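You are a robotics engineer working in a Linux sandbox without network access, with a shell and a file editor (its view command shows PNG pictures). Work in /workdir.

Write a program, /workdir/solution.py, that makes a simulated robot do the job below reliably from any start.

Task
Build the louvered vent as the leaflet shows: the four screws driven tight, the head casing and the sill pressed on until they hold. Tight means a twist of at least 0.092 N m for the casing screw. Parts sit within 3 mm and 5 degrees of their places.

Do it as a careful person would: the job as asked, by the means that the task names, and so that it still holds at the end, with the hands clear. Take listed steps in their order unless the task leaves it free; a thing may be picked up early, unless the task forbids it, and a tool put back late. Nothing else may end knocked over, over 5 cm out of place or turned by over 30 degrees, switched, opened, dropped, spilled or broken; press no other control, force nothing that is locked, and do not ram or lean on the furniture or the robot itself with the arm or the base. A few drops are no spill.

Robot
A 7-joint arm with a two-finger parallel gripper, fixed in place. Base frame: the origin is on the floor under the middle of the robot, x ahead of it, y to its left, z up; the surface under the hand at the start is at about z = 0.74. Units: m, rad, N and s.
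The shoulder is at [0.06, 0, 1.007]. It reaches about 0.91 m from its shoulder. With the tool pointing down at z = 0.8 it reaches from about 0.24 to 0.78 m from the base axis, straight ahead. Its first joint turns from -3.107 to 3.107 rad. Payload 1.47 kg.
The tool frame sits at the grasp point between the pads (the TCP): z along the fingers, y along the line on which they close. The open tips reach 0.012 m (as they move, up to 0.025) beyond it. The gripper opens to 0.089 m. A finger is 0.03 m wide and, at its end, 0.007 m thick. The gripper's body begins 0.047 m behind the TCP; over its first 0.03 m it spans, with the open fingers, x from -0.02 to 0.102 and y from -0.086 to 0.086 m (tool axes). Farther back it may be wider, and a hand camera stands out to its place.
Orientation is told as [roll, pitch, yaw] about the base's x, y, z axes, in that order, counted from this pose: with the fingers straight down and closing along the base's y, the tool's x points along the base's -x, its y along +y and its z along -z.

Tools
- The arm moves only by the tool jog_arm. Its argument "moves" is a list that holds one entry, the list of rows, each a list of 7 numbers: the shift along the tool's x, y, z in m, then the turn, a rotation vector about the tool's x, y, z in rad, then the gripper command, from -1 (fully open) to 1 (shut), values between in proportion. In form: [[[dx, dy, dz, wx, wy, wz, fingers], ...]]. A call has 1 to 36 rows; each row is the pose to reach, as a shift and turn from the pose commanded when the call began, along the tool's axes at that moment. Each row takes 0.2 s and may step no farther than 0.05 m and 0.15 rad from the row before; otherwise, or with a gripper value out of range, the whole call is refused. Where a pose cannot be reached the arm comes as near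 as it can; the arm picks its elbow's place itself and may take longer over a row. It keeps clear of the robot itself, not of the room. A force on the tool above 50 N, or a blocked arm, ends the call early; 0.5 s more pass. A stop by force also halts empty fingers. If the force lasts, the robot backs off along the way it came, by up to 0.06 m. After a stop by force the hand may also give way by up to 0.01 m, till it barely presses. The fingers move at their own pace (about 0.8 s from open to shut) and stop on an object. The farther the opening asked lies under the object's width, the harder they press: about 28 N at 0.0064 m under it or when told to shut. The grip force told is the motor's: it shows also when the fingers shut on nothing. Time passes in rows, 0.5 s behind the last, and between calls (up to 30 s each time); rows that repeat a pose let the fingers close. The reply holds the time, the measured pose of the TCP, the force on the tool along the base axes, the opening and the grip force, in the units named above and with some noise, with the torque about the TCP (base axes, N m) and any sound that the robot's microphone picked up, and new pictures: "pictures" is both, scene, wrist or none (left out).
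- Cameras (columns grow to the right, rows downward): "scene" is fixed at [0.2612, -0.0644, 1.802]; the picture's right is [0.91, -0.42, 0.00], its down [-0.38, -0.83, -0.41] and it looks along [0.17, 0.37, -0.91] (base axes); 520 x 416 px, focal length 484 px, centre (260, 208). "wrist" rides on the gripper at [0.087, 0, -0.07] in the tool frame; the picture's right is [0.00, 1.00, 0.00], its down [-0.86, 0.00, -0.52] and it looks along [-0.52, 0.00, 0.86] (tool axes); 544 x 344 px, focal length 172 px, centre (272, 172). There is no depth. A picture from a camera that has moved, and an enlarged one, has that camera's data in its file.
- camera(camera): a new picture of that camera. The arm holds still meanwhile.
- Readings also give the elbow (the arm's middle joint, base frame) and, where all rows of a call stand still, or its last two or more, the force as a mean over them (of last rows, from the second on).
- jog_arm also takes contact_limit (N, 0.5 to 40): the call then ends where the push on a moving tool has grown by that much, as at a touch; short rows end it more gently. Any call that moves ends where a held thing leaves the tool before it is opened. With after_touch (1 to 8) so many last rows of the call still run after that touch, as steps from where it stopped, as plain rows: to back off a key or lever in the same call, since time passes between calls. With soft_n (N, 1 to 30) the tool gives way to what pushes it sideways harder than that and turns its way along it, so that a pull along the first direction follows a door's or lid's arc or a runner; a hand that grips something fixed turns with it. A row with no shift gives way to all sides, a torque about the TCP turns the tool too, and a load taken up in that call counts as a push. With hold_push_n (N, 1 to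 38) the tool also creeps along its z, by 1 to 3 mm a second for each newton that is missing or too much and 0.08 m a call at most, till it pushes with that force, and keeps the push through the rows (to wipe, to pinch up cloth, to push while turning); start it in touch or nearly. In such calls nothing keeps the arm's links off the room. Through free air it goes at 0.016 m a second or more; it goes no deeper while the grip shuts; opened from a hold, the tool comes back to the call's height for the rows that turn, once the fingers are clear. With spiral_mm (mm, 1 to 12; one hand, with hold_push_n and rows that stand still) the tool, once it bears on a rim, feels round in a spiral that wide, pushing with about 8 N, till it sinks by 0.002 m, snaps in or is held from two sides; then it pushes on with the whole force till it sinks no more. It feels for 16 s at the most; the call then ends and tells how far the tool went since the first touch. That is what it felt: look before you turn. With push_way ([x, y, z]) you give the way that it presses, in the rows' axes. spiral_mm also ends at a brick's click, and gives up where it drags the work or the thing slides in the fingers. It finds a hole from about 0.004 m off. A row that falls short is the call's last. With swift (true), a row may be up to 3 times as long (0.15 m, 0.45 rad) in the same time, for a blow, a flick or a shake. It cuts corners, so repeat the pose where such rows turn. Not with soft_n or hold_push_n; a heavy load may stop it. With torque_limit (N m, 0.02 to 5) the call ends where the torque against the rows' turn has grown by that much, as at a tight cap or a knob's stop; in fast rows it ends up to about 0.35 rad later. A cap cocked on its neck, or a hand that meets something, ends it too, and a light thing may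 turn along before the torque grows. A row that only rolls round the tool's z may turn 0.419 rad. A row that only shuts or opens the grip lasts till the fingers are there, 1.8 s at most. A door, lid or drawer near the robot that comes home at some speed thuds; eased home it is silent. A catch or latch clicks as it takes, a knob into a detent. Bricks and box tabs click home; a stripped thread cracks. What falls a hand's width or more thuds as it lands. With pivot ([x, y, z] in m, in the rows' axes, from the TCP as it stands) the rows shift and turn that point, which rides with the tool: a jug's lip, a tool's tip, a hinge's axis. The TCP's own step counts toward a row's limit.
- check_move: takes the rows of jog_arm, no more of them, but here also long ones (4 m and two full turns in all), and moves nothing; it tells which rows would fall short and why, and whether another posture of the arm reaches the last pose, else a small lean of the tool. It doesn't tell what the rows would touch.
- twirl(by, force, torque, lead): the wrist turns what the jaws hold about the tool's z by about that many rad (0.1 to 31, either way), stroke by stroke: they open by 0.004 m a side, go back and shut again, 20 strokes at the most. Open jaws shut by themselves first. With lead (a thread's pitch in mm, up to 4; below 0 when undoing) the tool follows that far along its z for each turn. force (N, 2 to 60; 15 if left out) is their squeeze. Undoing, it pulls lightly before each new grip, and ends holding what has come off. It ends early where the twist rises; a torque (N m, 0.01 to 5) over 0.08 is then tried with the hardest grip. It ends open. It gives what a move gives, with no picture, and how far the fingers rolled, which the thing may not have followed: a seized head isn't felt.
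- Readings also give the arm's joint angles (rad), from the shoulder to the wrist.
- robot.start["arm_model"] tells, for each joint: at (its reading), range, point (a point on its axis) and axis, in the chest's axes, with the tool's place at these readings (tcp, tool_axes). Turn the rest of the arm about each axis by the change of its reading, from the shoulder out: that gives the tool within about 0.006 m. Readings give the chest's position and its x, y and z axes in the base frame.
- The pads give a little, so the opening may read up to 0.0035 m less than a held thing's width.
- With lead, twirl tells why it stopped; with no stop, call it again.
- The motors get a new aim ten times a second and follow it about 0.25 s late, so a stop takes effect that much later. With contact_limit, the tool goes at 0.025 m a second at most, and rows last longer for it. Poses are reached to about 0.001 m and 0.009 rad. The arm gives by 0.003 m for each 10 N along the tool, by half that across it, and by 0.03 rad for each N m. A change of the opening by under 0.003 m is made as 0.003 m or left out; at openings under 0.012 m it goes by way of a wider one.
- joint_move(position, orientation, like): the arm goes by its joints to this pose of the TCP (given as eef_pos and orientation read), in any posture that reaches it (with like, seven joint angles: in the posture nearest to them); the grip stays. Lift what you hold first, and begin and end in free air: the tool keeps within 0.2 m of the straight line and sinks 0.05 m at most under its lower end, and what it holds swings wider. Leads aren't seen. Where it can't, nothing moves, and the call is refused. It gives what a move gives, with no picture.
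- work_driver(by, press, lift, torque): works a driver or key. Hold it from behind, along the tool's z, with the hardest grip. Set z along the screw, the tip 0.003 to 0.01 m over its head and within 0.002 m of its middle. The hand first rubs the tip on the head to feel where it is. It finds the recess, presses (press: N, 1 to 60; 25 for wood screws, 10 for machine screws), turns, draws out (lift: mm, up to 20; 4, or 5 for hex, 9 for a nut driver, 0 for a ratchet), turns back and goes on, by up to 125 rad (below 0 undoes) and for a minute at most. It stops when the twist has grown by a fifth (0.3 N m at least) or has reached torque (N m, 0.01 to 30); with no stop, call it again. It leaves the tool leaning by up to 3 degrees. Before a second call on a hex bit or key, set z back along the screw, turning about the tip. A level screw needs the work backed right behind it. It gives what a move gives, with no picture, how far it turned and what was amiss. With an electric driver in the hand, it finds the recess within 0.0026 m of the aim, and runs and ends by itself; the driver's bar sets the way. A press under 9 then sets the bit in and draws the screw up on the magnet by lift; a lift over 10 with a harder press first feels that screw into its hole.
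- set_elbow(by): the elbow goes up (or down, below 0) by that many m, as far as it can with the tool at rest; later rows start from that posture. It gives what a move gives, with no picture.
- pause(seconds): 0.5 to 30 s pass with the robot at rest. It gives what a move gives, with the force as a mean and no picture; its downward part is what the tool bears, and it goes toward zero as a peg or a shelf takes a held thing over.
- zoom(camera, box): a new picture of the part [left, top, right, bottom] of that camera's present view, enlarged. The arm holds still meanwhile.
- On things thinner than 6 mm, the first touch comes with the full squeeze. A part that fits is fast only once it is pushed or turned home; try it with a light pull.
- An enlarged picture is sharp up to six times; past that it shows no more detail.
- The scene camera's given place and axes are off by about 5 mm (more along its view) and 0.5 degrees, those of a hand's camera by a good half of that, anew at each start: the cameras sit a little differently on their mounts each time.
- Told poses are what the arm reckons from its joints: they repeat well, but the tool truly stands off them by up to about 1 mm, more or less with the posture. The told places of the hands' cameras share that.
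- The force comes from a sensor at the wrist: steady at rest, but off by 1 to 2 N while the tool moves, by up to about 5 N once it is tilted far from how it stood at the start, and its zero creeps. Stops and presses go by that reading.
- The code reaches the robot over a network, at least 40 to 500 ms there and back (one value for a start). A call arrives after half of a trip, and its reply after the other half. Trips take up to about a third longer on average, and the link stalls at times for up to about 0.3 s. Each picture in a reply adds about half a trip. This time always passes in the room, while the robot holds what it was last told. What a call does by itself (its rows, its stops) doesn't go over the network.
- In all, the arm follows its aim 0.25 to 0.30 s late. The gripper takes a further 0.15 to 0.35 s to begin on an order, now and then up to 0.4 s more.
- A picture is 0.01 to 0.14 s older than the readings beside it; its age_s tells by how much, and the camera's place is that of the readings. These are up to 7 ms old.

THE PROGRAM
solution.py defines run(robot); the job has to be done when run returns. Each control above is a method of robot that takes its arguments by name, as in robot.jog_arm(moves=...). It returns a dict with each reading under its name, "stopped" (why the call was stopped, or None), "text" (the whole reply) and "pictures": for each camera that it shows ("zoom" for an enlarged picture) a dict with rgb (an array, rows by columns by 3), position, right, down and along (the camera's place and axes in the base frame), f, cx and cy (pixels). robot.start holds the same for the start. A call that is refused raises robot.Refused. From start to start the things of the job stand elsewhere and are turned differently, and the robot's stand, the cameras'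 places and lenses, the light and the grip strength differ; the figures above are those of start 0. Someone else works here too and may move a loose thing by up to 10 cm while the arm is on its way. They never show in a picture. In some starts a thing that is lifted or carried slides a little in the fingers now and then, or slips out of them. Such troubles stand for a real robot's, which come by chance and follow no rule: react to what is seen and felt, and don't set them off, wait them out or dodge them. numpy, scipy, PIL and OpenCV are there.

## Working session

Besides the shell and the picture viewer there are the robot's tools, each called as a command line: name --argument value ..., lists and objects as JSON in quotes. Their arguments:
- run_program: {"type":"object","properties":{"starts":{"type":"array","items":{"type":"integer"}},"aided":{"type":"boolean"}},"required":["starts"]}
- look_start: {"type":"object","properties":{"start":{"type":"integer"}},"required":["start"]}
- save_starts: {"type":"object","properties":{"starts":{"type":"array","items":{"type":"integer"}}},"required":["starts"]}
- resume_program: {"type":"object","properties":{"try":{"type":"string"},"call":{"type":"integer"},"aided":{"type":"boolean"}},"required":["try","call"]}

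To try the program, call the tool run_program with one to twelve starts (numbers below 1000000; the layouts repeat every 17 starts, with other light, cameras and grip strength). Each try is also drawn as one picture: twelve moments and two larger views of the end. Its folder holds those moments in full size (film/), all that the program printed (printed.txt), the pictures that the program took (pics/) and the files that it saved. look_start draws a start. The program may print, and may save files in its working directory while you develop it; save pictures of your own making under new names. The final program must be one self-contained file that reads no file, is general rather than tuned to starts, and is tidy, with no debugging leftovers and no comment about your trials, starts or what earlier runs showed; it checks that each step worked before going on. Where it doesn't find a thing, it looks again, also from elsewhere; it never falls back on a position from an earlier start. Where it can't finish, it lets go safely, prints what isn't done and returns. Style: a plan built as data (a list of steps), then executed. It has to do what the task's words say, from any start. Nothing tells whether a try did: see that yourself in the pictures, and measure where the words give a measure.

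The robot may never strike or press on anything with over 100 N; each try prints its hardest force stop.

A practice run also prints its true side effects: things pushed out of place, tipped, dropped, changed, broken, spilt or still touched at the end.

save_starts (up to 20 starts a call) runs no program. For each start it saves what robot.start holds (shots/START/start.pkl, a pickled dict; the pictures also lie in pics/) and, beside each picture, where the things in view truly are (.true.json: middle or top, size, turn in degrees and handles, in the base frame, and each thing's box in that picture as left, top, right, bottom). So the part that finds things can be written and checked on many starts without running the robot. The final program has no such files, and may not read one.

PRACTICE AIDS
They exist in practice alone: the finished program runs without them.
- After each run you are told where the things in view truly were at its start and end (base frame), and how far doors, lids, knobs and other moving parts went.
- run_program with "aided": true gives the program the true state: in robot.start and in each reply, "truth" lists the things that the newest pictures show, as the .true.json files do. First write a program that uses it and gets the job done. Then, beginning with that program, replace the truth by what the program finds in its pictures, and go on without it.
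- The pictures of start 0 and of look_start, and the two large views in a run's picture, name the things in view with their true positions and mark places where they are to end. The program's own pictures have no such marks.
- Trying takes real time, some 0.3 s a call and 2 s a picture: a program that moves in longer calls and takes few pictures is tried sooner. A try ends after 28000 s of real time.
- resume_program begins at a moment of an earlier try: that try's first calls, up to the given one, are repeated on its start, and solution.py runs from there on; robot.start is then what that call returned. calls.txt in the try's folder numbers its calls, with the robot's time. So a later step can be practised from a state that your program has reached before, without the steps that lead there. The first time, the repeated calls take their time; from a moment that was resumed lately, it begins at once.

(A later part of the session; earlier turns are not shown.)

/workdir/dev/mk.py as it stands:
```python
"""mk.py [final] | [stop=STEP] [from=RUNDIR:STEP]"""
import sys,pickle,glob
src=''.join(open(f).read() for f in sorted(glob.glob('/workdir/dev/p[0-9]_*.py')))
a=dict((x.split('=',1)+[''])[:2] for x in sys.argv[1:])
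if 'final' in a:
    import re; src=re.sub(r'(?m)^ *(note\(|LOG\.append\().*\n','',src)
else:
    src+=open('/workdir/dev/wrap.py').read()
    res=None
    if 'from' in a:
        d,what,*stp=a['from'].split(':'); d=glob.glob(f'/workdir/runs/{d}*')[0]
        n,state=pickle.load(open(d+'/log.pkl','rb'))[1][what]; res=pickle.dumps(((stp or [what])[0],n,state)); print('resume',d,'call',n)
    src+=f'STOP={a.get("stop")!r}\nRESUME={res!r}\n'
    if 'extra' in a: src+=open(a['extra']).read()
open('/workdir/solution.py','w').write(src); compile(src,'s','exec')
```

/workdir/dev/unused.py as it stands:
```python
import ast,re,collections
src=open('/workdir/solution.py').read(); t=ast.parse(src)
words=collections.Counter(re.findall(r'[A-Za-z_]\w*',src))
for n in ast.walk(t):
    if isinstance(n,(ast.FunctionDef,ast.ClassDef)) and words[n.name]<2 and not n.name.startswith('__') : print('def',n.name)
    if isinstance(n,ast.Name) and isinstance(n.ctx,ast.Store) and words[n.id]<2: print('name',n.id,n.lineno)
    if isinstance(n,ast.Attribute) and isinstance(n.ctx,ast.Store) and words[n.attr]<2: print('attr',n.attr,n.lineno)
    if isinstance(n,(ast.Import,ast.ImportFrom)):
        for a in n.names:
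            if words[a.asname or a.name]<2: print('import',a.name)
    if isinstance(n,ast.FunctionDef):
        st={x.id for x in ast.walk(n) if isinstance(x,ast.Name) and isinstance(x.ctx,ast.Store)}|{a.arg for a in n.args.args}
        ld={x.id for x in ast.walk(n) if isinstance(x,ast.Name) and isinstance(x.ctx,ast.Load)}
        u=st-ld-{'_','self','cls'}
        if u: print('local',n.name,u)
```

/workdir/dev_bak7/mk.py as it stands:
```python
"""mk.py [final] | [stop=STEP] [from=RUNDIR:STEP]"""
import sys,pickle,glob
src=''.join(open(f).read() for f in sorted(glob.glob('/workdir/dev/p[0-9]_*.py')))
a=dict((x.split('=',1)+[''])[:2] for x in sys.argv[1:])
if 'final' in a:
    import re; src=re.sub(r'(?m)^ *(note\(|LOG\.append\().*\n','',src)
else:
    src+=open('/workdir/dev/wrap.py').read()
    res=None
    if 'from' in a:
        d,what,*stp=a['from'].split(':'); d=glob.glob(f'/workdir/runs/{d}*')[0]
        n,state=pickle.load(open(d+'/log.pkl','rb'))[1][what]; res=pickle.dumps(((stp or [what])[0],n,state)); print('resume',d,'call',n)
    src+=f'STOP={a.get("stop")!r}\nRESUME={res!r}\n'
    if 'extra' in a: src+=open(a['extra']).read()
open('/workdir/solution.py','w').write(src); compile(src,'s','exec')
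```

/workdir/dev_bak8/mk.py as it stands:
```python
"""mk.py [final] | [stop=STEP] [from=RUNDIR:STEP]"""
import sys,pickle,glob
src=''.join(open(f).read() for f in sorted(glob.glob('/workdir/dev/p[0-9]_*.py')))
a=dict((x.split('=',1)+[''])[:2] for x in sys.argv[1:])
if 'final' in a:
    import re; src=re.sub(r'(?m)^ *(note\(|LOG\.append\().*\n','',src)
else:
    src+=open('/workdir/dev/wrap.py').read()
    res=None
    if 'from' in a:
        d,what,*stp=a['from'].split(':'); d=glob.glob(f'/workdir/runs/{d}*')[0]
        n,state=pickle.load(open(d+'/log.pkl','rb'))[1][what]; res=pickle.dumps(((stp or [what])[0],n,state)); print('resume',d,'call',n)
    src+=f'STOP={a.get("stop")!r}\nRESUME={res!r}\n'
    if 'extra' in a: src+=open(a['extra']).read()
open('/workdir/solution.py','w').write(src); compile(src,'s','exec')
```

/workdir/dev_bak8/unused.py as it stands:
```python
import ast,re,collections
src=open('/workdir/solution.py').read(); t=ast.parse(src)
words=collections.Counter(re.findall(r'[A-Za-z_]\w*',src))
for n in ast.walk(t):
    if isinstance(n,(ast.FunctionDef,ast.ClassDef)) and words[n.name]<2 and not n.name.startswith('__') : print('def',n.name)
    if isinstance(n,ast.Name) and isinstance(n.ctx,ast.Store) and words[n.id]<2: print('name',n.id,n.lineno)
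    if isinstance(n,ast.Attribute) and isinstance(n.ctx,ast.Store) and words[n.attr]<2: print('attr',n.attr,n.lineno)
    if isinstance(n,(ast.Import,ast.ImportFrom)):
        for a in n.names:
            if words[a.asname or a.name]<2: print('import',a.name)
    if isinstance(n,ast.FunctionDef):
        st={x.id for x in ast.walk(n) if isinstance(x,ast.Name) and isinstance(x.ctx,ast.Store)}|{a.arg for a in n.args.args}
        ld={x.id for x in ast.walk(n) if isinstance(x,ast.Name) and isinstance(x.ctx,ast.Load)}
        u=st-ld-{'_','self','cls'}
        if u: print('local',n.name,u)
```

```bash
cd /workdir/dev && python3 mk.py final && cd .. && awk 'length>120' solution.py; grep -n "note(\|LOG\|Proxy\|truth\|open(" solution.py; python3 dev/unused.py; wc -l solution.py; cp solution.py final_101.py; cp -r dev dev_bak9
```

```text
def run
2410 solution.py
```

run_program --starts '[128,129,130,131,132,133,134,135,136,137,138,139]'

```text
start 128: the program ran to its end; ended at 1095 s after 637 calls; force stops 0; side effects: none; picture: runs/101_start128/film.png
truly, at the start (base frame, m): louver slat middle [0.378, 0.15, 0.774], turned 0.0 degrees; louver slat middle [0.406, 0.15, 0.774], turned 0.0 degrees; louver slat middle [0.434, 0.15, 0.774], turned 0.0 degrees; louver slat middle [0.462, 0.15, 0.774], turned 0.0 degrees; louver slat middle [0.49, 0.15, 0.774], turned 0.0 degrees; louver slat middle [0.518, 0.15, 0.774], turned 0.0 degrees; louver slat middle [0.546, 0.15, 0.774], turned 0.0 degrees; louver slat middle [0.574, 0.15, 0.774], turned 0.0 degrees; louver slat middle [0.602, 0.15, 0.774], turned 0.0 degrees; side casing middle [0.346, -0.115, 0.746], turned -91.0 degrees; side casing middle [0.409, -0.129, 0.746], turned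 -87.0 degrees; head casing middle [0.43, -0.404, 0.755], turned -90.0 degrees; dark sill middle [0.402, -0.501, 0.753], turned 92.0 degrees; casing screw middle [0.521, -0.606, 0.743], turned -66.0 degrees; casing screw middle [0.348, -0.312, 0.743], turned -171.0 degrees; casing screw middle [0.396, -0.338, 0.743], turned -70.0 degrees
truly, at the end (base frame, m): louver slat middle [0.556, -0.037, 0.767], turned 90.0 degrees; louver slat middle [0.555, -0.261, 0.767], turned 90.0 degrees; louver slat middle [0.556, -0.233, 0.767], turned -90.0 degrees; louver slat middle [0.555, -0.205, 0.767], turned -90.0 degrees; louver slat middle [0.556, -0.177, 0.767], turned -90.0 degrees; louver slat middle [0.555, -0.149, 0.767], turned -90.0 degrees; louver slat middle [0.555, -0.121, 0.767], turned -90.0 degrees; louver slat middle [0.556, -0.093, 0.767], turned -90.0 degrees; louver slat middle [0.556, -0.065, 0.767], turned -90.0 degrees; side casing middle [0.63, -0.149, 0.796], turned -90.0 degrees; side casing middle [0.482, -0.149, 0.796], turned 90.0 degrees; head casing middle [0.556, -0.315, 0.805], turned -90.0 degrees; dark sill middle [0.555, 0.006, 0.804], turned 90.0 degrees; vent frame middle [0.555, -0.15, 0.769], turned -90.0 degrees; electric cross screwdriver middle [0.617, -0.419, 0.899], turned -87.0 degrees; vent leaflet middle [0.76, -0.1, 0.873], turned -92.0 degrees
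truly, parts that move: way bar (green end pushed in: it drives in; red: o slides from -5 (shut) to 5 (open) mm: 5 at the start, 5 to 5 on the way, 5 at the end; electric cross screwdriver shaft turns from 0 (shut) to 360 (open) degrees: -0 at the start, -7497.1 to -0 on the way, -7497.1 at the end
The vent is built.

start 129: the program ran to its end; ended at 1188 s after 642 calls; force stops 0; side effects: none; picture: runs/101_start129/film.png
truly, at the start (base frame, m): louver slat middle [0.126, 0.479, 0.774], turned 45.0 degrees; louver slat middle [0.146, 0.499, 0.774], turned 45.0 degrees; louver slat middle [0.166, 0.519, 0.774], turned 45.0 degrees; louver slat middle [0.185, 0.539, 0.774], turned 45.0 degrees; louver slat middle [0.205, 0.559, 0.774], turned 45.0 degrees; louver slat middle [0.225, 0.578, 0.774], turned 45.0 degrees; louver slat middle [0.245, 0.598, 0.774], turned 45.0 degrees; louver slat middle [0.265, 0.618, 0.774], turned 45.0 degrees; louver slat middle [0.284, 0.638, 0.774], turned 45.0 degrees; side casing middle [0.333, 0.217, 0.746], turned -48.0 degrees; side casing middle [0.36, 0.293, 0.746], turned -39.0 degrees; head casing middle [0.551, 0.13, 0.755], turned -66.0 degrees; dark sill middle [0.629, 0.05, 0.753], turned -49.0 degrees; casing screw middle [0.72, -0.023, 0.743], turned -36.0 degrees
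truly, at the end (base frame, m): louver slat middle [0.384, 0.472, 0.767], turned -45.0 degrees; louver slat middle [0.542, 0.313, 0.767], turned -45.0 degrees; louver slat middle [0.523, 0.334, 0.767], turned -45.0 degrees; louver slat middle [0.503, 0.354, 0.767], turned -45.0 degrees; louver slat middle [0.483, 0.373, 0.767], turned -45.0 degrees; louver slat middle [0.463, 0.393, 0.767], turned -45.0 degrees; louver slat middle [0.443, 0.412, 0.767], turned -45.0 degrees; louver slat middle [0.424, 0.433, 0.767], turned -45.0 degrees; louver slat middle [0.404, 0.452, 0.767], turned -45.0 degrees; side casing middle [0.412, 0.34, 0.796], turned -45.0 degrees; side casing middle [0.516, 0.445, 0.796], turned 135.0 degrees; head casing middle [0.581, 0.276, 0.805], turned -45.0 degrees; dark sill middle [0.353, 0.503, 0.804], turned -45.0 degrees; vent frame middle [0.464, 0.393, 0.769], turned -45.0 degrees; electric cross screwdriver middle [0.757, 0.246, 0.899], turned -55.0 degrees; way bar (green end pushed in: it drives in; red: o middle [0.754, 0.245, 0.848], slid to 0.005 (shut -0.005, open 0.005)
truly, parts that move: way bar (green end pushed in: it drives in; red: o slides from -5 (shut) to 5 (open) mm: 5 at the start, 5 to 5 on the way, 5 at the end
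sill: the sill is no longer seen where it was
sill: the sill slipped out of the fingers
The vent is built.

start 130: the program ran to its end; ended at 1047 s after 576 calls; force stops 0; side effects: none; picture: runs/101_start130/film.png
truly, at the start (base frame, m): louver slat middle [0.161, 0.373, 0.774], turned 45.0 degrees; louver slat middle [0.181, 0.393, 0.774], turned 45.0 degrees; louver slat middle [0.201, 0.413, 0.774], turned 45.0 degrees; louver slat middle [0.221, 0.433, 0.774], turned 45.0 degrees; louver slat middle [0.24, 0.453, 0.774], turned 45.0 degrees; louver slat middle [0.26, 0.472, 0.774], turned 45.0 degrees; louver slat middle [0.28, 0.492, 0.774], turned 45.0 degrees; louver slat middle [0.3, 0.512, 0.774], turned 45.0 degrees; louver slat middle [0.32, 0.532, 0.774], turned 45.0 degrees; side casing middle [0.321, 0.152, 0.746], turned -50.0 degrees; side casing middle [0.369, 0.213, 0.746], turned -45.0 degrees; head casing middle [0.598, 0.023, 0.755], turned -43.0 degrees; dark sill middle [0.669, -0.022, 0.753], turned -31.0 degrees; vent frame middle [0.499, 0.286, 0.769], turned -45.0 degrees; electric cross screwdriver middle [0.8, 0.137, 0.899], turned -30.0 degrees; vent leaflet middle [0.69, 0.464, 0.873], turned -49.0 degrees
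truly, at the end (base frame, m): louver slat middle [0.42, 0.366, 0.767], turned 135.0 degrees; louver slat middle [0.579, 0.208, 0.767], turned 135.0 degrees; louver slat middle [0.559, 0.227, 0.767], turned -45.0 degrees; louver slat middle [0.539, 0.247, 0.767], turned -45.0 degrees; louver slat middle [0.519, 0.267, 0.767], turned -45.0 degrees; louver slat middle [0.499, 0.287, 0.767], turned -45.0 degrees; louver slat middle [0.479, 0.306, 0.767], turned -45.0 degrees; louver slat middle [0.459, 0.326, 0.767], turned -45.0 degrees; louver slat middle [0.44, 0.346, 0.767], turned -45.0 degrees; side casing middle [0.447, 0.234, 0.796], turned 135.0 degrees; side casing middle [0.551, 0.339, 0.796], turned -45.0 degrees; head casing middle [0.616, 0.17, 0.805], turned -45.0 degrees; dark sill middle [0.389, 0.397, 0.804], turned -45.0 degrees; vent frame middle [0.499, 0.286, 0.769], turned -45.0 degrees; vent leaflet middle [0.69, 0.464, 0.873], turned -49.0 degrees; electric cross screwdriver middle [0.799, 0.137, 0.899], turned -30.0 degrees
truly, parts that move: way bar (green end pushed in: it drives in; red: o slides from -5 (shut) to 5 (open) mm: 5 at the start, 5 to 5 on the way, 5 at the end; electric cross screwdriver shaft turns from 0 (shut) to 360 (open) degrees: -0 at the start, -7532.6 to -0 on the way, -7532.6 at the end
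The vent is built.

start 131: the program ran to its end; ended at 1272 s after 619 calls; force stops 0; side effects: none; picture: runs/101_start131/film.png
truly, at the start (base frame, m): louver slat middle [0.161, 0.373, 0.774], turned 45.0 degrees; louver slat middle [0.181, 0.393, 0.774], turned 45.0 degrees; louver slat middle [0.201, 0.413, 0.774], turned 45.0 degrees; louver slat middle [0.221, 0.433, 0.774], turned 45.0 degrees; louver slat middle [0.241, 0.452, 0.774], turned 45.0 degrees; louver slat middle [0.26, 0.472, 0.774], turned 45.0 degrees; louver slat middle [0.28, 0.492, 0.774], turned 45.0 degrees; louver slat middle [0.3, 0.512, 0.774], turned 45.0 degrees; louver slat middle [0.32, 0.532, 0.774], turned 45.0 degrees; side casing middle [0.302, 0.157, 0.746], turned -45.0 degrees; side casing middle [0.439, 0.146, 0.746], turned -42.0 degrees; head casing middle [0.587, -0.011, 0.755], turned -49.0 degrees; dark sill middle [0.643, -0.035, 0.753], turned -45.0 degrees; casing screw middle [0.726, -0.18, 0.743], turned -11.0 degrees; casing screw middle [0.626, -0.133, 0.743], turned -117.0 degrees
truly, at the end (base frame, m): louver slat middle [0.419, 0.366, 0.767], turned 135.0 degrees; louver slat middle [0.578, 0.208, 0.767], turned 135.0 degrees; louver slat middle [0.558, 0.228, 0.767], turned -45.0 degrees; louver slat middle [0.538, 0.247, 0.767], turned -45.0 degrees; louver slat middle [0.519, 0.267, 0.767], turned -45.0 degrees; louver slat middle [0.498, 0.286, 0.767], turned -45.0 degrees; louver slat middle [0.479, 0.307, 0.767], turned -45.0 degrees; louver slat middle [0.459, 0.326, 0.767], turned -45.0 degrees; louver slat middle [0.44, 0.347, 0.767], turned -45.0 degrees; side casing middle [0.447, 0.235, 0.796],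 turned -45.0 degrees; side casing middle [0.551, 0.339, 0.796], turned -45.0 degrees; head casing middle [0.616, 0.17, 0.805], turned -45.0 degrees; dark sill middle [0.389, 0.397, 0.804], turned -45.0 degrees; vent frame middle [0.499, 0.287, 0.769], turned -45.0 degrees; electric cross screwdriver middle [0.697, 0.144, 0.899], turned -37.0 degrees; way bar (green end pushed in: it drives in; red: o middle [0.695, 0.14, 0.848], slid to 0.005 (shut -0.005, open 0.005)
truly, parts that move: way bar (green end pushed in: it drives in; red: o slides from -5 (shut) to 5 (open) mm: 5 at the start, 5 to 5 on the way, 5 at the end
stand screw 3: the screw slipped out of the fingers
stand screw 3: the fingers missed the screw
The vent is built.

start 132: the program ran to its end; ended at 1173 s after 657 calls; force stops 0; side effects: none; picture: runs/101_start132/film.png
truly, at the start (base frame, m): louver slat middle [0.055, 0.479, 0.774], turned 45.0 degrees; louver slat middle [0.075, 0.499, 0.774], turned 45.0 degrees; louver slat middle [0.095, 0.519, 0.774], turned 45.0 degrees; louver slat middle [0.115, 0.539, 0.774], turned 45.0 degrees; louver slat middle [0.134, 0.559, 0.774], turned 45.0 degrees; louver slat middle [0.154, 0.578, 0.774], turned 45.0 degrees; louver slat middle [0.174, 0.598, 0.774], turned 45.0 degrees; louver slat middle [0.194, 0.618, 0.774], turned 45.0 degrees; louver slat middle [0.214, 0.638, 0.774], turned 45.0 degrees; side casing middle [0.254, 0.204, 0.746], turned -48.0 degrees; side casing middle [0.3, 0.302, 0.746], turned -46.0 degrees; head casing middle [0.48, 0.165, 0.755], turned -45.0 degrees; dark sill middle [0.551, 0.045, 0.753], turned -39.0 degrees
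truly, at the end (base frame, m): louver slat middle [0.472, 0.314, 0.767], turned -45.0 degrees; louver slat middle [0.452, 0.333, 0.767], turned -45.0 degrees; louver slat middle [0.313, 0.472, 0.767], turned -45.0 degrees; louver slat middle [0.432, 0.354, 0.767], turned -45.0 degrees; louver slat middle [0.413, 0.374, 0.767], turned -45.0 degrees; louver slat middle [0.393, 0.393, 0.767], turned -45.0 degrees; louver slat middle [0.373, 0.413, 0.767], turned -45.0 degrees; louver slat middle [0.353, 0.433, 0.767], turned -45.0 degrees; louver slat middle [0.334, 0.453, 0.767], turned -45.0 degrees; side casing middle [0.445, 0.445, 0.796], turned 135.0 degrees; side casing middle [0.34, 0.341, 0.796], turned 135.0 degrees; head casing middle [0.51, 0.276, 0.805], turned -45.0 degrees; dark sill middle [0.283, 0.503, 0.804], turned -45.0 degrees; vent frame middle [0.393, 0.393, 0.769], turned -45.0 degrees; electric cross screwdriver middle [0.628, 0.278, 0.899], turned -55.0 degrees; way bar (green end pushed in: it drives in; red: o middle [0.624, 0.276, 0.848], slid to 0.005 (shut -0.005, open 0.005)
truly, parts that move: way bar (green end pushed in: it drives in; red: o slides from -5 (shut) to 5 (open) mm: 5 at the start, 5 to 5 on the way, 5 at the end; electric cross screwdriver shaft turns from 0 (shut) to 360 (open) degrees: -0.2 at the start, -7540.6 to -0.2 on the way, -7540.6 at the end
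slat 7: the slat slipped out of the fingers
slat 7: the arm was stopped on its way: fell short
stand screw 3: the screw slipped out of the fingers
The vent is built.

start 133: the program ran to its end; ended at 1083 s after 618 calls; force stops 0; side effects: none; picture: runs/101_start133/film.png
truly, at the start (base frame, m): louver slat middle [0.232, 0.515, 0.774], turned 45.0 degrees; louver slat middle [0.252, 0.535, 0.774], turned 45.0 degrees; louver slat middle [0.272, 0.554, 0.774], turned 45.0 degrees; louver slat middle [0.291, 0.574, 0.774], turned 45.0 degrees; louver slat middle [0.311, 0.594, 0.774], turned 45.0 degrees; louver slat middle [0.331, 0.614, 0.774], turned 45.0 degrees; louver slat middle [0.351, 0.633, 0.774], turned 45.0 degrees; louver slat middle [0.371, 0.653, 0.774], turned 45.0 degrees; louver slat middle [0.39, 0.673, 0.774], turned 45.0 degrees; side casing middle [0.426, 0.254, 0.746], turned -41.0 degrees; side casing middle [0.458, 0.363, 0.746], turned -41.0 degrees; head casing middle [0.659, 0.18, 0.755], turned 154.0 degrees; dark sill middle [0.765, 0.113, 0.753], turned -43.0 degrees; casing screw middle [0.724, -0.026, 0.743], turned 28.0 degrees; vent frame middle [0.569, 0.428, 0.769], turned -45.0 degrees
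truly, at the end (base frame, m): louver slat middle [0.491, 0.507, 0.767], turned -45.0 degrees; louver slat middle [0.649, 0.349, 0.767], turned -45.0 degrees; louver slat middle [0.629, 0.368, 0.767], turned -45.0 degrees; louver slat middle [0.61, 0.389, 0.767], turned -45.0 degrees; louver slat middle [0.59, 0.408, 0.767], turned -45.0 degrees; louver slat middle [0.57, 0.428, 0.767], turned -45.0 degrees; louver slat middle [0.55, 0.448, 0.767], turned -45.0 degrees; louver slat middle [0.53, 0.468, 0.767], turned -45.0 degrees; louver slat middle [0.51, 0.487, 0.767], turned -45.0 degrees; side casing middle [0.622, 0.48, 0.796], turned -45.0 degrees; side casing middle [0.517, 0.376, 0.796], turned -45.0 degrees; head casing middle [0.687, 0.311, 0.805], turned -45.0 degrees; dark sill middle [0.46, 0.538, 0.804], turned -45.0 degrees; vent frame middle [0.57, 0.428, 0.769], turned -45.0 degrees; electric cross screwdriver middle [0.87, 0.305, 0.899], turned -81.0 degrees; vent leaflet middle [0.73, 0.651, 0.873], turned -41.0 degrees
truly, parts that move: way bar (green end pushed in: it drives in; red: o slides from -5 (shut) to 5 (open) mm: 5 at the start, 5 to 5 on the way, 5 at the end
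The vent is built.

start 134: the program ran to its end; ended at 1455 s after 646 calls; force stops 0; side effects: none; picture: runs/101_start134/film.png
truly, at the start (base frame, m): louver slat middle [0.328, 0.2, 0.774], turned 0.0 degrees; louver slat middle [0.356, 0.2, 0.774], turned 0.0 degrees; louver slat middle [0.384, 0.2, 0.774], turned 0.0 degrees; louver slat middle [0.412, 0.2, 0.774], turned 0.0 degrees; louver slat middle [0.44, 0.2, 0.774], turned 0.0 degrees; louver slat middle [0.468, 0.2, 0.774], turned 0.0 degrees; louver slat middle [0.496, 0.2, 0.774], turned 0.0 degrees; louver slat middle [0.524, 0.2, 0.774], turned 0.0 degrees; louver slat middle [0.552, 0.2, 0.774], turned 0.0 degrees; side casing middle [0.289, -0.032, 0.746], turned -87.0 degrees; side casing middle [0.379, -0.128, 0.746], turned -95.0 degrees; head casing middle [0.363, -0.357, 0.755], turned -79.0 degrees; dark sill middle [0.38, -0.43, 0.753], turned -90.0 degrees; casing screw middle [0.267, -0.505, 0.743], turned 129.0 degrees; casing screw middle [0.289, -0.561, 0.743], turned -105.0 degrees; electric cross screwdriver middle [0.585, -0.404, 0.899], turned -54.0 degrees
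truly, at the end (base frame, m): louver slat middle [0.506, 0.012, 0.767], turned 90.0 degrees; louver slat middle [0.506, -0.212, 0.767], turned 90.0 degrees; louver slat middle [0.506, -0.184, 0.767], turned 90.0 degrees; louver slat middle [0.506, -0.156, 0.767], turned 90.0 degrees; louver slat middle [0.505, -0.128, 0.767], turned -90.0 degrees; louver slat middle [0.505, -0.1, 0.767], turned -90.0 degrees; louver slat middle [0.505, -0.072, 0.767], turned -90.0 degrees; louver slat middle [0.506, -0.044, 0.767], turned -90.0 degrees; louver slat middle [0.505, -0.016, 0.767], turned -90.0 degrees; side casing middle [0.58, -0.1, 0.796], turned 90.0 degrees; side casing middle [0.431, -0.1, 0.796], turned 90.0 degrees; head casing middle [0.506, -0.265, 0.805], turned -90.0 degrees; dark sill middle [0.505, 0.056, 0.804], turned -90.0 degrees; vent frame middle [0.506, -0.1, 0.769], turned -90.0 degrees; vent leaflet middle [0.75, -0.08, 0.873], turned -83.0 degrees; electric cross screwdriver middle [0.585, -0.405, 0.899], turned -54.0 degrees
truly, parts that move: way bar (green end pushed in: it drives in; red: o slides from -5 (shut) to 5 (open) mm: 5 at the start, 5 to 5 on the way, 5 at the end; electric cross screwdriver shaft turns from 0 (shut) to 360 (open) degrees: -13.5 at the start, -7468.9 to -13.5 on the way, -7468.7 at the end
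far side casing: the side casing slipped out of the fingers
The vent is built.

start 135: the program ran to its end; ended at 1112 s after 600 calls; force stops 0; side effects: none; picture: runs/101_start135/film.png
truly, at the start (base frame, m): louver slat middle [0.161, 0.515, 0.774], turned 45.0 degrees; louver slat middle [0.181, 0.535, 0.774], turned 45.0 degrees; louver slat middle [0.201, 0.554, 0.774], turned 45.0 degrees; louver slat middle [0.221, 0.574, 0.774], turned 45.0 degrees; louver slat middle [0.241, 0.594, 0.774], turned 45.0 degrees; louver slat middle [0.26, 0.614, 0.774], turned 45.0 degrees; louver slat middle [0.28, 0.634, 0.774], turned 45.0 degrees; louver slat middle [0.3, 0.653, 0.774], turned 45.0 degrees; louver slat middle [0.32, 0.673, 0.774], turned 45.0 degrees; side casing middle [0.312, 0.304, 0.746], turned -49.0 degrees; side casing middle [0.354, 0.383, 0.746], turned -45.0 degrees; head casing middle [0.582, 0.163, 0.755], turned -44.0 degrees; dark sill middle [0.643, 0.089, 0.753], turned -56.0 degrees
truly, at the end (base frame, m): louver slat middle [0.419, 0.507, 0.767], turned -45.0 degrees; louver slat middle [0.578, 0.349, 0.767], turned -45.0 degrees; louver slat middle [0.558, 0.369, 0.767], turned -45.0 degrees; louver slat middle [0.538, 0.389, 0.767], turned -45.0 degrees; louver slat middle [0.518, 0.408, 0.767], turned -45.0 degrees; louver slat middle [0.499, 0.428, 0.767], turned -45.0 degrees; louver slat middle [0.479, 0.448, 0.767], turned -45.0 degrees; louver slat middle [0.459, 0.468, 0.767], turned -45.0 degrees; louver slat middle [0.439, 0.488, 0.767], turned -45.0 degrees; side casing middle [0.447, 0.376, 0.796], turned 135.0 degrees; side casing middle [0.551, 0.481, 0.796], turned 135.0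 degrees; head casing middle [0.616, 0.311, 0.805], turned -45.0 degrees; dark sill middle [0.389, 0.538, 0.804], turned -45.0 degrees; vent frame middle [0.499, 0.428, 0.769], turned -45.0 degrees; vent leaflet middle [0.677, 0.589, 0.873], turned -57.0 degrees; electric cross screwdriver middle [0.803, 0.285, 0.899], turned -83.0 degrees
truly, parts that move: way bar (green end pushed in: it drives in; red: o slides from -5 (shut) to 5 (open) mm: 5 at the start, 5 to 5 on the way, 5 at the end; electric cross screwdriver shaft turns from 0 (shut) to 360 (open) degrees: -0.3 at the start, -5692.2 to -0.3 on the way, -5692.2 at the end
The vent is built.

start 136: the program ran to its end; ended at 1041 s after 603 calls; force stops 0; side effects: none; picture: runs/101_start136/film.png
truly, at the start (base frame, m): louver slat middle [0.126, 0.55, 0.774], turned 45.0 degrees; louver slat middle [0.146, 0.57, 0.774], turned 45.0 degrees; louver slat middle [0.166, 0.59, 0.774], turned 45.0 degrees; louver slat middle [0.185, 0.609, 0.774], turned 45.0 degrees; louver slat middle [0.205, 0.629, 0.774], turned 45.0 degrees; louver slat middle [0.225, 0.649, 0.774], turned 45.0 degrees; louver slat middle [0.245, 0.669, 0.774], turned 45.0 degrees; louver slat middle [0.265, 0.689, 0.774], turned 45.0 degrees; louver slat middle [0.284, 0.708, 0.774], turned 45.0 degrees; side casing middle [0.297, 0.303, 0.746], turned -45.0 degrees; side casing middle [0.331, 0.399, 0.746], turned 135.0 degrees; head casing middle [0.563, 0.205, 0.755], turned -46.0 degrees; dark sill middle [0.608, 0.11, 0.753], turned 138.0 degrees; casing screw middle [0.435, 0.152, 0.743], turned -135.0 degrees; vent frame middle [0.463, 0.463, 0.769], turned -45.0 degrees; vent leaflet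 middle [0.569, 0.7, 0.873], turned -46.0 degrees
truly, at the end (base frame, m): louver slat middle [0.385, 0.543, 0.767], turned -45.0 degrees; louver slat middle [0.542, 0.384, 0.767], turned -45.0 degrees; louver slat middle [0.523, 0.405, 0.767], turned -45.0 degrees; louver slat middle [0.503, 0.424, 0.767], turned -45.0 degrees; louver slat middle [0.483, 0.444, 0.767], turned -45.0 degrees; louver slat middle [0.464, 0.464, 0.767], turned -45.0 degrees; louver slat middle [0.444, 0.484, 0.767], turned -45.0 degrees; louver slat middle [0.424, 0.504, 0.767], turned -45.0 degrees; louver slat middle [0.405, 0.524, 0.767], turned -45.0 degrees; side casing middle [0.411, 0.411, 0.796], turned -45.0 degrees; side casing middle [0.516, 0.516, 0.796], turned 135.0 degrees; head casing middle [0.58, 0.347, 0.805], turned -45.0 degrees; dark sill middle [0.353, 0.574, 0.804], turned 135.0 degrees; vent frame middle [0.464, 0.464, 0.769], turned -45.0 degrees; electric cross screwdriver middle [0.748, 0.337, 0.899], turned -27.0 degrees; vent leaflet middle [0.569, 0.7, 0.873], turned -46.0 degrees
truly, parts that move: way bar (green end pushed in: it drives in; red: o slides from -5 (shut) to 5 (open) mm: 5 at the start, 5 to 5 on the way, 5 at the end; electric cross screwdriver shaft turns from 0 (shut) to 360 (open) degrees: -1865.1 at the start, -7455.4 to -1865.1 on the way, -7455.4 at the end
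The vent is built.

start 137: the program ran to its end; ended at 1162 s after 609 calls; force stops 0; side effects: none; picture: runs/101_start137/film.png
truly, at the start (base frame, m): louver slat middle [0.055, 0.55, 0.774], turned 45.0 degrees; louver slat middle [0.075, 0.57, 0.774], turned 45.0 degrees; louver slat middle [0.095, 0.59, 0.774], turned 45.0 degrees; louver slat middle [0.115, 0.61, 0.774], turned 45.0 degrees; louver slat middle [0.134, 0.629, 0.774], turned 45.0 degrees; louver slat middle [0.154, 0.649, 0.774], turned 45.0 degrees; louver slat middle [0.174, 0.669, 0.774], turned 45.0 degrees; louver slat middle [0.194, 0.689, 0.774], turned 45.0 degrees; louver slat middle [0.214, 0.708, 0.774], turned 45.0 degrees; side casing middle [0.229, 0.303, 0.746], turned -43.0 degrees; side casing middle [0.344, 0.324, 0.746], turned 136.0 degrees; head casing middle [0.478, 0.186, 0.755], turned -44.0 degrees; dark sill middle [0.77, 0.156, 0.753], turned -14.0 degrees; casing screw middle [0.351, 0.155, 0.743], turned -99.0 degrees; electric cross screwdriver middle [0.613, 0.307, 0.899], turned -24.0 degrees; way bar (green end pushed in: it drives in; red: o middle [0.611, 0.303, 0.848], slid to 0.005 (shut -0.005, open 0.005)
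truly, at the end (base frame, m): louver slat middle [0.314, 0.543, 0.767], turned -45.0 degrees; louver slat middle [0.472, 0.384, 0.767], turned -45.0 degrees; louver slat middle [0.452, 0.404, 0.767], turned -45.0 degrees; louver slat middle [0.432, 0.424, 0.767], turned -45.0 degrees; louver slat middle [0.413, 0.444, 0.767], turned -45.0 degrees; louver slat middle [0.393, 0.464, 0.767], turned -45.0 degrees; louver slat middle [0.373, 0.484, 0.767], turned -45.0 degrees; louver slat middle [0.353, 0.503, 0.767], turned -45.0 degrees; louver slat middle [0.334, 0.524, 0.767], turned -45.0 degrees; side casing middle [0.34, 0.411, 0.796], turned -45.0 degrees; side casing middle [0.445, 0.516, 0.796], turned 135.0 degrees; head casing middle [0.51, 0.347, 0.805], turned -45.0 degrees; dark sill middle [0.283, 0.574, 0.804], turned -45.0 degrees; vent frame middle [0.393, 0.464, 0.769], turned -45.0 degrees; electric cross screwdriver middle [0.613, 0.306, 0.899], turned -24.0 degrees; way bar (green end pushed in: it drives in; red: o middle [0.611, 0.302, 0.848], slid to 0.005 (shut -0.005, open 0.005)
truly, parts that move: way bar (green end pushed in: it drives in; red: o slides from -5 (shut) to 5 (open) mm: 5 at the start, 5 to 5 on the way, 5 at the end; electric cross screwdriver shaft turns from 0 (shut) to 360 (open) degrees: -0 at the start, -7493 to -0 on the way, -7493 at the end
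The vent is built.

start 138: the program ran to its end; ended at 1277 s after 636 calls; force stops 0; side effects: none; picture: runs/101_start138/film.png
truly, at the start (base frame, m): louver slat middle [0.197, 0.479, 0.774], turned 45.0 degrees; louver slat middle [0.216, 0.499, 0.774], turned 45.0 degrees; louver slat middle [0.236, 0.519, 0.774], turned 45.0 degrees; louver slat middle [0.256, 0.539, 0.774], turned 45.0 degrees; louver slat middle [0.276, 0.559, 0.774], turned 45.0 degrees; louver slat middle [0.296, 0.578, 0.774], turned 45.0 degrees; louver slat middle [0.315, 0.598, 0.774], turned 45.0 degrees; louver slat middle [0.335, 0.618, 0.774], turned 45.0 degrees; louver slat middle [0.355, 0.638, 0.774], turned 45.0 degrees; side casing middle [0.376, 0.235, 0.746], turned -45.0 degrees; side casing middle [0.365, 0.328, 0.746], turned -50.0 degrees; head casing middle [0.704, 0.172, 0.755], turned -45.0 degrees; dark sill middle [0.744, 0.078, 0.753], turned -50.0 degrees; vent frame middle [0.534, 0.392, 0.769], turned -45.0 degrees; vent leaflet middle [0.633, 0.612, 0.873], turned -43.0 degrees
truly, at the end (base frame, m): louver slat middle [0.456, 0.472, 0.767], turned -45.0 degrees; louver slat middle [0.613, 0.313, 0.767], turned -45.0 degrees; louver slat middle [0.594, 0.333, 0.767], turned -45.0 degrees; louver slat middle [0.574, 0.353, 0.767], turned -45.0 degrees; louver slat middle [0.555, 0.373, 0.767], turned -45.0 degrees; louver slat middle [0.535, 0.393, 0.767], turned -45.0 degrees; louver slat middle [0.515, 0.413, 0.767], turned -45.0 degrees; louver slat middle [0.495, 0.432, 0.767], turned -45.0 degrees; louver slat middle [0.475, 0.452, 0.767], turned -45.0 degrees; side casing middle [0.587, 0.444, 0.796],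 turned 135.0 degrees; side casing middle [0.482, 0.34, 0.796], turned 135.0 degrees; head casing middle [0.652, 0.276, 0.805], turned -45.0 degrees; dark sill middle [0.424, 0.503, 0.804], turned -45.0 degrees; vent frame middle [0.535, 0.392, 0.769], turned -45.0 degrees; vent leaflet middle [0.633, 0.612, 0.873], turned -43.0 degrees; electric cross screwdriver middle [0.853, 0.284, 0.899], turned -19.0 degrees
truly, parts that move: way bar (green end pushed in: it drives in; red: o slides from -5 (shut) to 5 (open) mm: 5 at the start, 5 to 5 on the way, 5 at the end; electric cross screwdriver shaft turns from 0 (shut) to 360 (open) degrees: 0.1 at the start, -5709.4 to 0.1 on the way, -5709.4 at the end
The vent is built.

start 139: the program ran to its end; ended at 1003 s after 551 calls; force stops 0; side effects: none; picture: runs/101_start139/film.png
truly, at the start (base frame, m): louver slat middle [0.197, 0.409, 0.774], turned 45.0 degrees; louver slat middle [0.216, 0.428, 0.774], turned 45.0 degrees; louver slat middle [0.236, 0.448, 0.774], turned 45.0 degrees; louver slat middle [0.256, 0.468, 0.774], turned 45.0 degrees; louver slat middle [0.276, 0.488, 0.774], turned 45.0 degrees; louver slat middle [0.296, 0.508, 0.774], turned 45.0 degrees; louver slat middle [0.315, 0.527, 0.774], turned 45.0 degrees; louver slat middle [0.335, 0.547, 0.774], turned 45.0 degrees; louver slat middle [0.355, 0.567, 0.774], turned 45.0 degrees; side casing middle [0.298, 0.242, 0.746], turned -41.0 degrees; side casing middle [0.408, 0.248, 0.746], turned -44.0 degrees; head casing middle [0.598, 0.069, 0.755], turned -34.0 degrees; dark sill middle [0.7, 0.01, 0.753], turned -43.0 degrees; casing screw middle [0.879, -0.081, 0.743], turned 13.0 degrees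; casing screw middle [0.808, -0.049, 0.743], turned -38.0 degrees
truly, at the end (base frame, m): louver slat middle [0.455, 0.402, 0.767], turned -45.0 degrees; louver slat middle [0.613, 0.243, 0.767], turned -45.0 degrees; louver slat middle [0.593, 0.263, 0.767], turned -45.0 degrees; louver slat middle [0.573, 0.283, 0.767], turned -45.0 degrees; louver slat middle [0.553, 0.302, 0.767], turned -45.0 degrees; louver slat middle [0.533, 0.322, 0.767], turned -45.0 degrees; louver slat middle [0.514, 0.342, 0.767], turned -45.0 degrees; louver slat middle [0.494, 0.362, 0.767], turned -45.0 degrees; louver slat middle [0.474, 0.382, 0.767], turned -45.0 degrees; side casing middle [0.481, 0.27, 0.796], turned -45.0 degrees; side casing middle [0.586, 0.374, 0.796], turned -45.0 degrees; head casing middle [0.598, 0.069, 0.755], turned -34.0 degrees; dark sill middle [0.7, 0.01, 0.753], turned -43.0 degrees; casing screw middle [0.943, -0.036, 0.743], turned 46.0 degrees; casing screw middle [0.66, 0.3, 0.803], turned -79.0 degrees; cross screwdriver middle [0.85, 0.113, 0.841], turned -50.0 degrees
truly, parts that move: way bar (green end pushed in: it drives in; red: o slides from -5 (shut) to 5 (open) mm: 5 at the start, 5 to 5 on the way, 5 at the end
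stand screw 2: no way to take or shift the screw
stand screw 2: no way to take or shift the screw
stand screw 2: the screw slipped out of the fingers
stand screw 2: the screw slipped out of the fingers
stand screw 3: no way to take or shift the screw
stand screw 3: no way to take or shift the screw
stand screw 3: no way to take or shift the screw
stand screw 3: no way to take or shift the screw
stand screw 3: no way to take or shift the screw
stand screw 3: the fingers missed the screw
stand screw 3: no way to take or shift the screw
stand screw 3: no way to take or shift the screw
Not done: stand screw 3, stand screw 4, drive screw 1, drive screw 2, drive screw 3, drive screw 4, put the driver back, sill, head casing, stand clear
```

View /workdir/runs/101_start139/film.png

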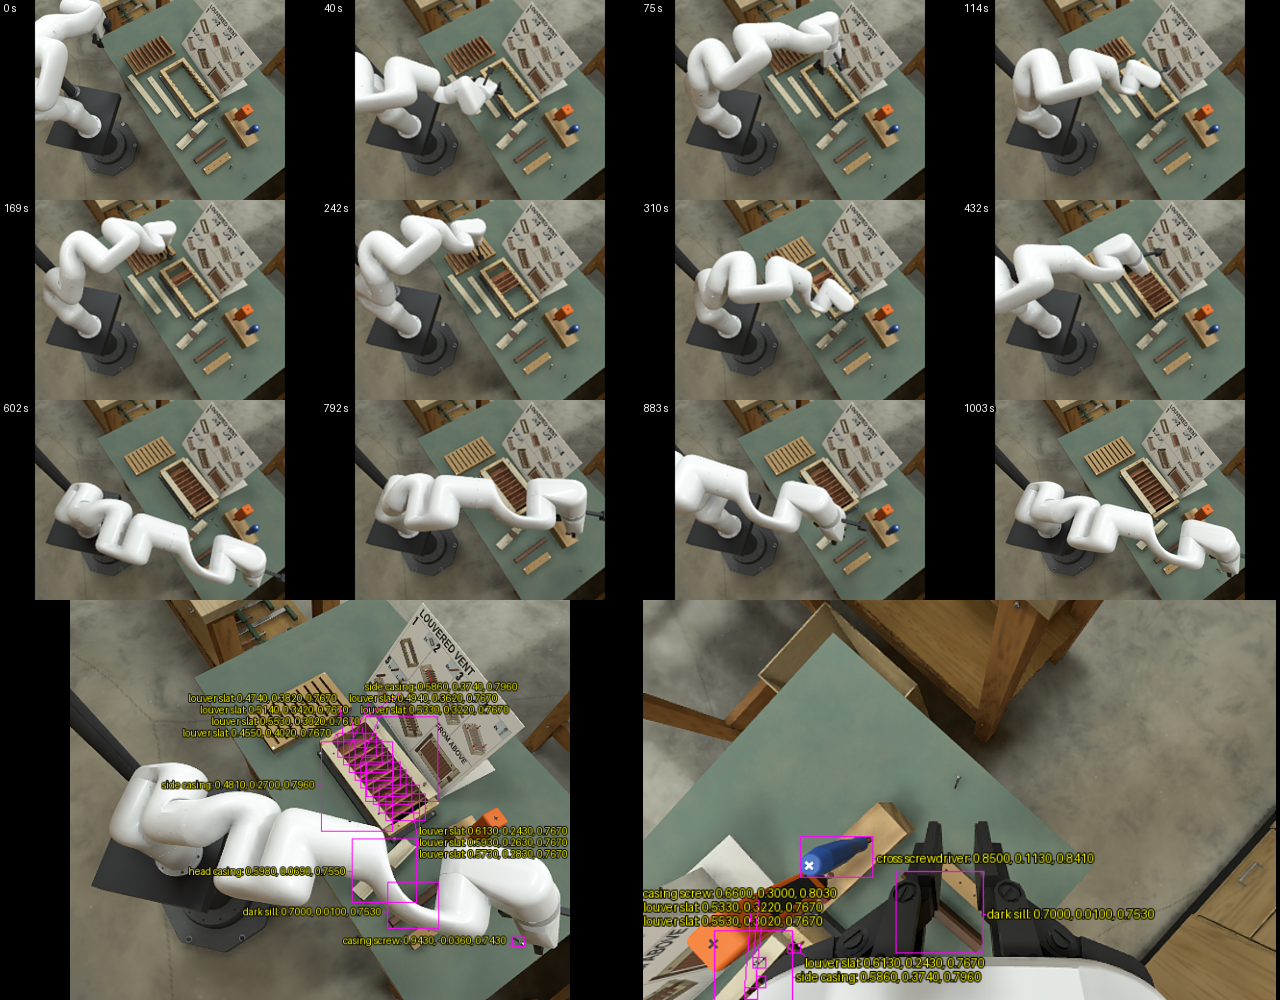

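```bash
cd /workdir/dev && sed -n '/# ---- screws/,/def insert_screw/p' p5_job.py; ls /workdir/runs/101_start139/ /workdir/runs/101_start139/film; ls /workdir/runs/101_start139/pics | wc -l
```

```text
    # ---- screws

    @staticmethod
    def screw_grip(pose):
        """The grip on a screw's head that leaves its shank free."""
        return grasp(pose.p, pose.yaw, SCREW_LEAN, SCREW.width, -CORNER)

    def pinch_screw(self, pose, grip, gap, leeway, skew=0.0):
        """Take a screw off the table. The jaws turn one that lies askew between them."""
        note('   PINCH', gap, skew / DEG, np.degrees(np.arccos(-grip.z[2])))
        pose, grip = self.approach(SCREW, pose, grip, gap)
        self.glide(grip + 10 * MM * Z)
        short = self.feel(grip - 3 * MM * Z, 2, 2 * MM) - 3 * MM
        self.arm.move(self.arm.aim + MM * Z)
        hold = self.arm.tool.inv() @ (Pose(pose.p + short * Z, turn(Z * skew) @ pose.R))
        if short > 3.5 * MM or not self.shut_on(SCREW, hold, SCREW.width, leeway):
            self.tried.append(grip)
            self.rise(0.04)
            raise Trouble("the fingers missed the screw")
        self.hold.p[1] = 0
        self.leads[SCREW].pop(0)
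        self.rise(0.01)

    def head_merit(self, pose, gap=0.02):
        return self.untried(self.screw_grip(pose)) and self.merit(self.screw_grip(pose), gap, ["table"])

    def any_screw_grip(self, pose):
        """The best grip, opening and skew for taking a screw as it lies, or None."""
        options = []
        for skew, way, lean, slack in product((0, 25, -25), (0, 180), (0, 20, -20, 40, 55), (11, 6)):
            across = abs(np.sin(skew * DEG))
            point, gap = pose @ (0.0115 * across * X), SCREW.width + slack * MM + 0.02 * across
            for edge in [-CORNER * np.sign(lean)] if lean else [0, -0.01, 0.01]:
                grip = grasp(point, pose.yaw + (skew + way) * DEG, lean * DEG, SCREW.width, edge)
                cost = 0.7 * across + abs(lean) / 250 + 5 * abs(edge) + 0.02 * (11 - slack)
                options.append((cost, (grip, gap, skew * DEG)))
        return best_of(options, lambda option: self.untried(option[0]) and self.merit(*option[:2], ["table"]))

    def take_screw(self):
        """Take a screw by its head; one that lies awkwardly is first shifted to where there is room."""
        for _ in range(6):
            pose = self.find(SCREW)
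            for gap in (0.02, 0.015):
                if self.head_merit(pose, gap) > 0.3:
                    return self.pinch_screw(pose, self.screw_grip(pose), gap, 2.5 * MM)
            choice = self.any_screw_grip(pose)
            if choice is None:
                self.sweep_screw(pose)
            else:
                self.shift_screw(pose, *choice)
        raise Trouble("the screw does not come to lie where it can be taken")

    def room_to_lie(self, pose):
        """The merit of a pose on the table for a screw."""
        if not self.ground.bears(pose @ (2 * SCREW.bulk)):
            return -1.0
        return min(self.ground.clearance(pose @ SCREW.bulk, 0.008),
                   self.room.clearance(pose @ SCREW.bulk, 0.008, ["table", "litter"])) / 0.015

    def bed_for_screw(self, held, hold, gap):
        """A pose on the ground in view where a screw can be laid down and then be taken by its head, or None."""
        def merit(pose):
            worth = self.room_to_lie(pose)
            if worth > 0:
                worth = min(worth, self.merit(pose @ hold.inv(), gap, ["table"]))
            return min(worth, 2 * self.head_merit(pose) - 1.1) if worth > 0 else worth

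        middle, options = self.on_table(self.ground.middle), []
        for dx, dy, yaw in product(*[np.linspace(-0.12, 0.12, 9)] * 2, np.arange(-6, 6) * np.pi / 6):
            pose = Pose.flat(*(middle + (dx, dy, 0)), held.yaw + yaw)
            options.append((3 * np.hypot(dx, dy) + abs(yaw) / 20, pose))
        return best_of(options, merit)

    def shift_screw(self, pose, grip, gap, skew):
        """Take a screw as it lies and lay it down better: close by, or else in front of the frame."""
        held, here = Pose(pose.p, turn(Z * skew) @ pose.R), self.ground
        bed = self.bed_for_screw(held, grip.inv() @ held, gap)
        if bed is None:
            self.ground_in_front(SCREW, pose, 0.1)
            bed = self.bed_for_screw(held, grip.inv() @ held, gap)
        if bed is None:
            self.ground = here
            return self.sweep_screw(pose)
        there, self.ground = self.ground, here
        self.pinch_screw(pose, grip, gap, 6 * MM, skew)
        self.ground = there
        self.lay_down(bed, min(gap, self.grip_gap + 0.008))
        self.leads[SCREW].insert(0, bed.p)

    def sweeps(self, pose):
        """Ways to push a screw with an edge of the shut fingers.

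        Each is (cost, (the tool's first pose, its shift, the screw's shift)); a glancing push moves the screw less.
        """
        tips, hand = upright(rectangle(-15, 15, -7, 7), finger_reach(0) / MM), hand_spheres(0)
        middle, body = self.on_table(pose @ SCREW.middle), pose @ SCREW.corners[::3]
        for swing, side, (tilt, roll), aside in product(range(24), range(4), SWEEP_TILTS, (0, 0.5, -0.5, 1, -1)):
            way = heading(self.frame.yaw + swing * 15 * DEG)
            left = np.cross(Z, way)
            R = turn((tilt * left + roll * way) * DEG) @ axes_from(-Z, turn(Z * side * np.pi / 2) @ way)
            corners = tips @ R.T
            half = np.ptp(corners @ left) / 2
            span = ((body - middle) @ left * np.sign(aside)).max() + half - 4 * MM
            through = Pose(middle + aside * span * left - corners.mean(0) * (1, 1, 0) - corners[:, 2].min() * Z, R)
            backs = np.arange(-10, 60, 2) * MM
            spheres = through @ hand[hand[:, 2] > 0, :3] - backs[:, None, None] * way
            apart = (np.linalg.norm(spheres[:, :, None] - body, axis=-1) - hand[hand[:, 2] > 0, 3:]).min((1, 2))
            if apart.min() < -2 * MM:
                back = backs[apart < 2 * MM].max() + 2 * MM
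                for far in (0.12, 0.08, 0.05, 0.03):
                    moved = far * way * (abs(aside) * span < half - 3 * MM)
                    cost = (tilt + abs(roll)) / 100 + 0.6 * abs(aside) + 0.3 * (side % 2 == 0) + 0.3 * (far < 0.04)
                    yield cost - 2 * moved @ unit(self.frame @ STATIONS[0] - middle), (
                        through - back * way, far * way, tuple(moved))

    def sweep_screw(self, pose):
        """Push a screw to where it can be taken, or at least to where it has more room."""
        @cache
        def prospect(moved):
            choice = self.any_screw_grip(pose + moved)
            if choice:
                return 0.7 + 0.3 * self.merit(*choice[:2], ["table"])
            return np.clip(10 * self.room.clearance((pose + moved) @ SCREW.bulk, 0, ["table", "litter"]), 0.2, 0.4)

        def merit(option):
            start, shift, moved = option
            worth = self.untried(start) and self.room_to_lie(pose + shift)
            for share in np.linspace(0, 1, 7):
                if worth > 0:
                    worth = min(worth, self.merit(start + share * shift, MM, ["table"], 6 * MM))
            return worth > 0 and worth ** 0.25 * prospect(moved) * (1 if any(moved) else 0.6)

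        start, shift, _ = self.choose(self.sweeps(pose), "take or shift the screw", merit)
        note("   SWEEP", self.frame.R.T @ shift * 1000, self.frame.R.T @ start.z, merit((start, shift, _)))
        self.tried.append(start)
        self.arm.set_gap(0)
        self.travel(start + 0.015 * Z)
        self.feel(start - 3 * MM * Z, 2, 2 * MM)
        self.arm.move(self.arm.aim + MM * Z)
        self.feel(self.arm.aim + shift, 5)
        self.leads[SCREW].insert(0, self.on_table(self.arm.tool @ (finger_reach(0) * Z) + 0.02 * unit(shift)))
        self.rise(0.03)

    def insert_screw(self, screw):
/workdir/runs/101_start139/:
calls.txt
film
film.png
pics
printed.txt
solution.py

/workdir/runs/101_start139/film:
00_0s.png
01_40s.png
02_75s.png
03_114s.png
04_169s.png
05_242s.png
06_310s.png
07_432s.png
08_602s.png
09_792s.png
10_883s.png
11_1003s.png
408
```

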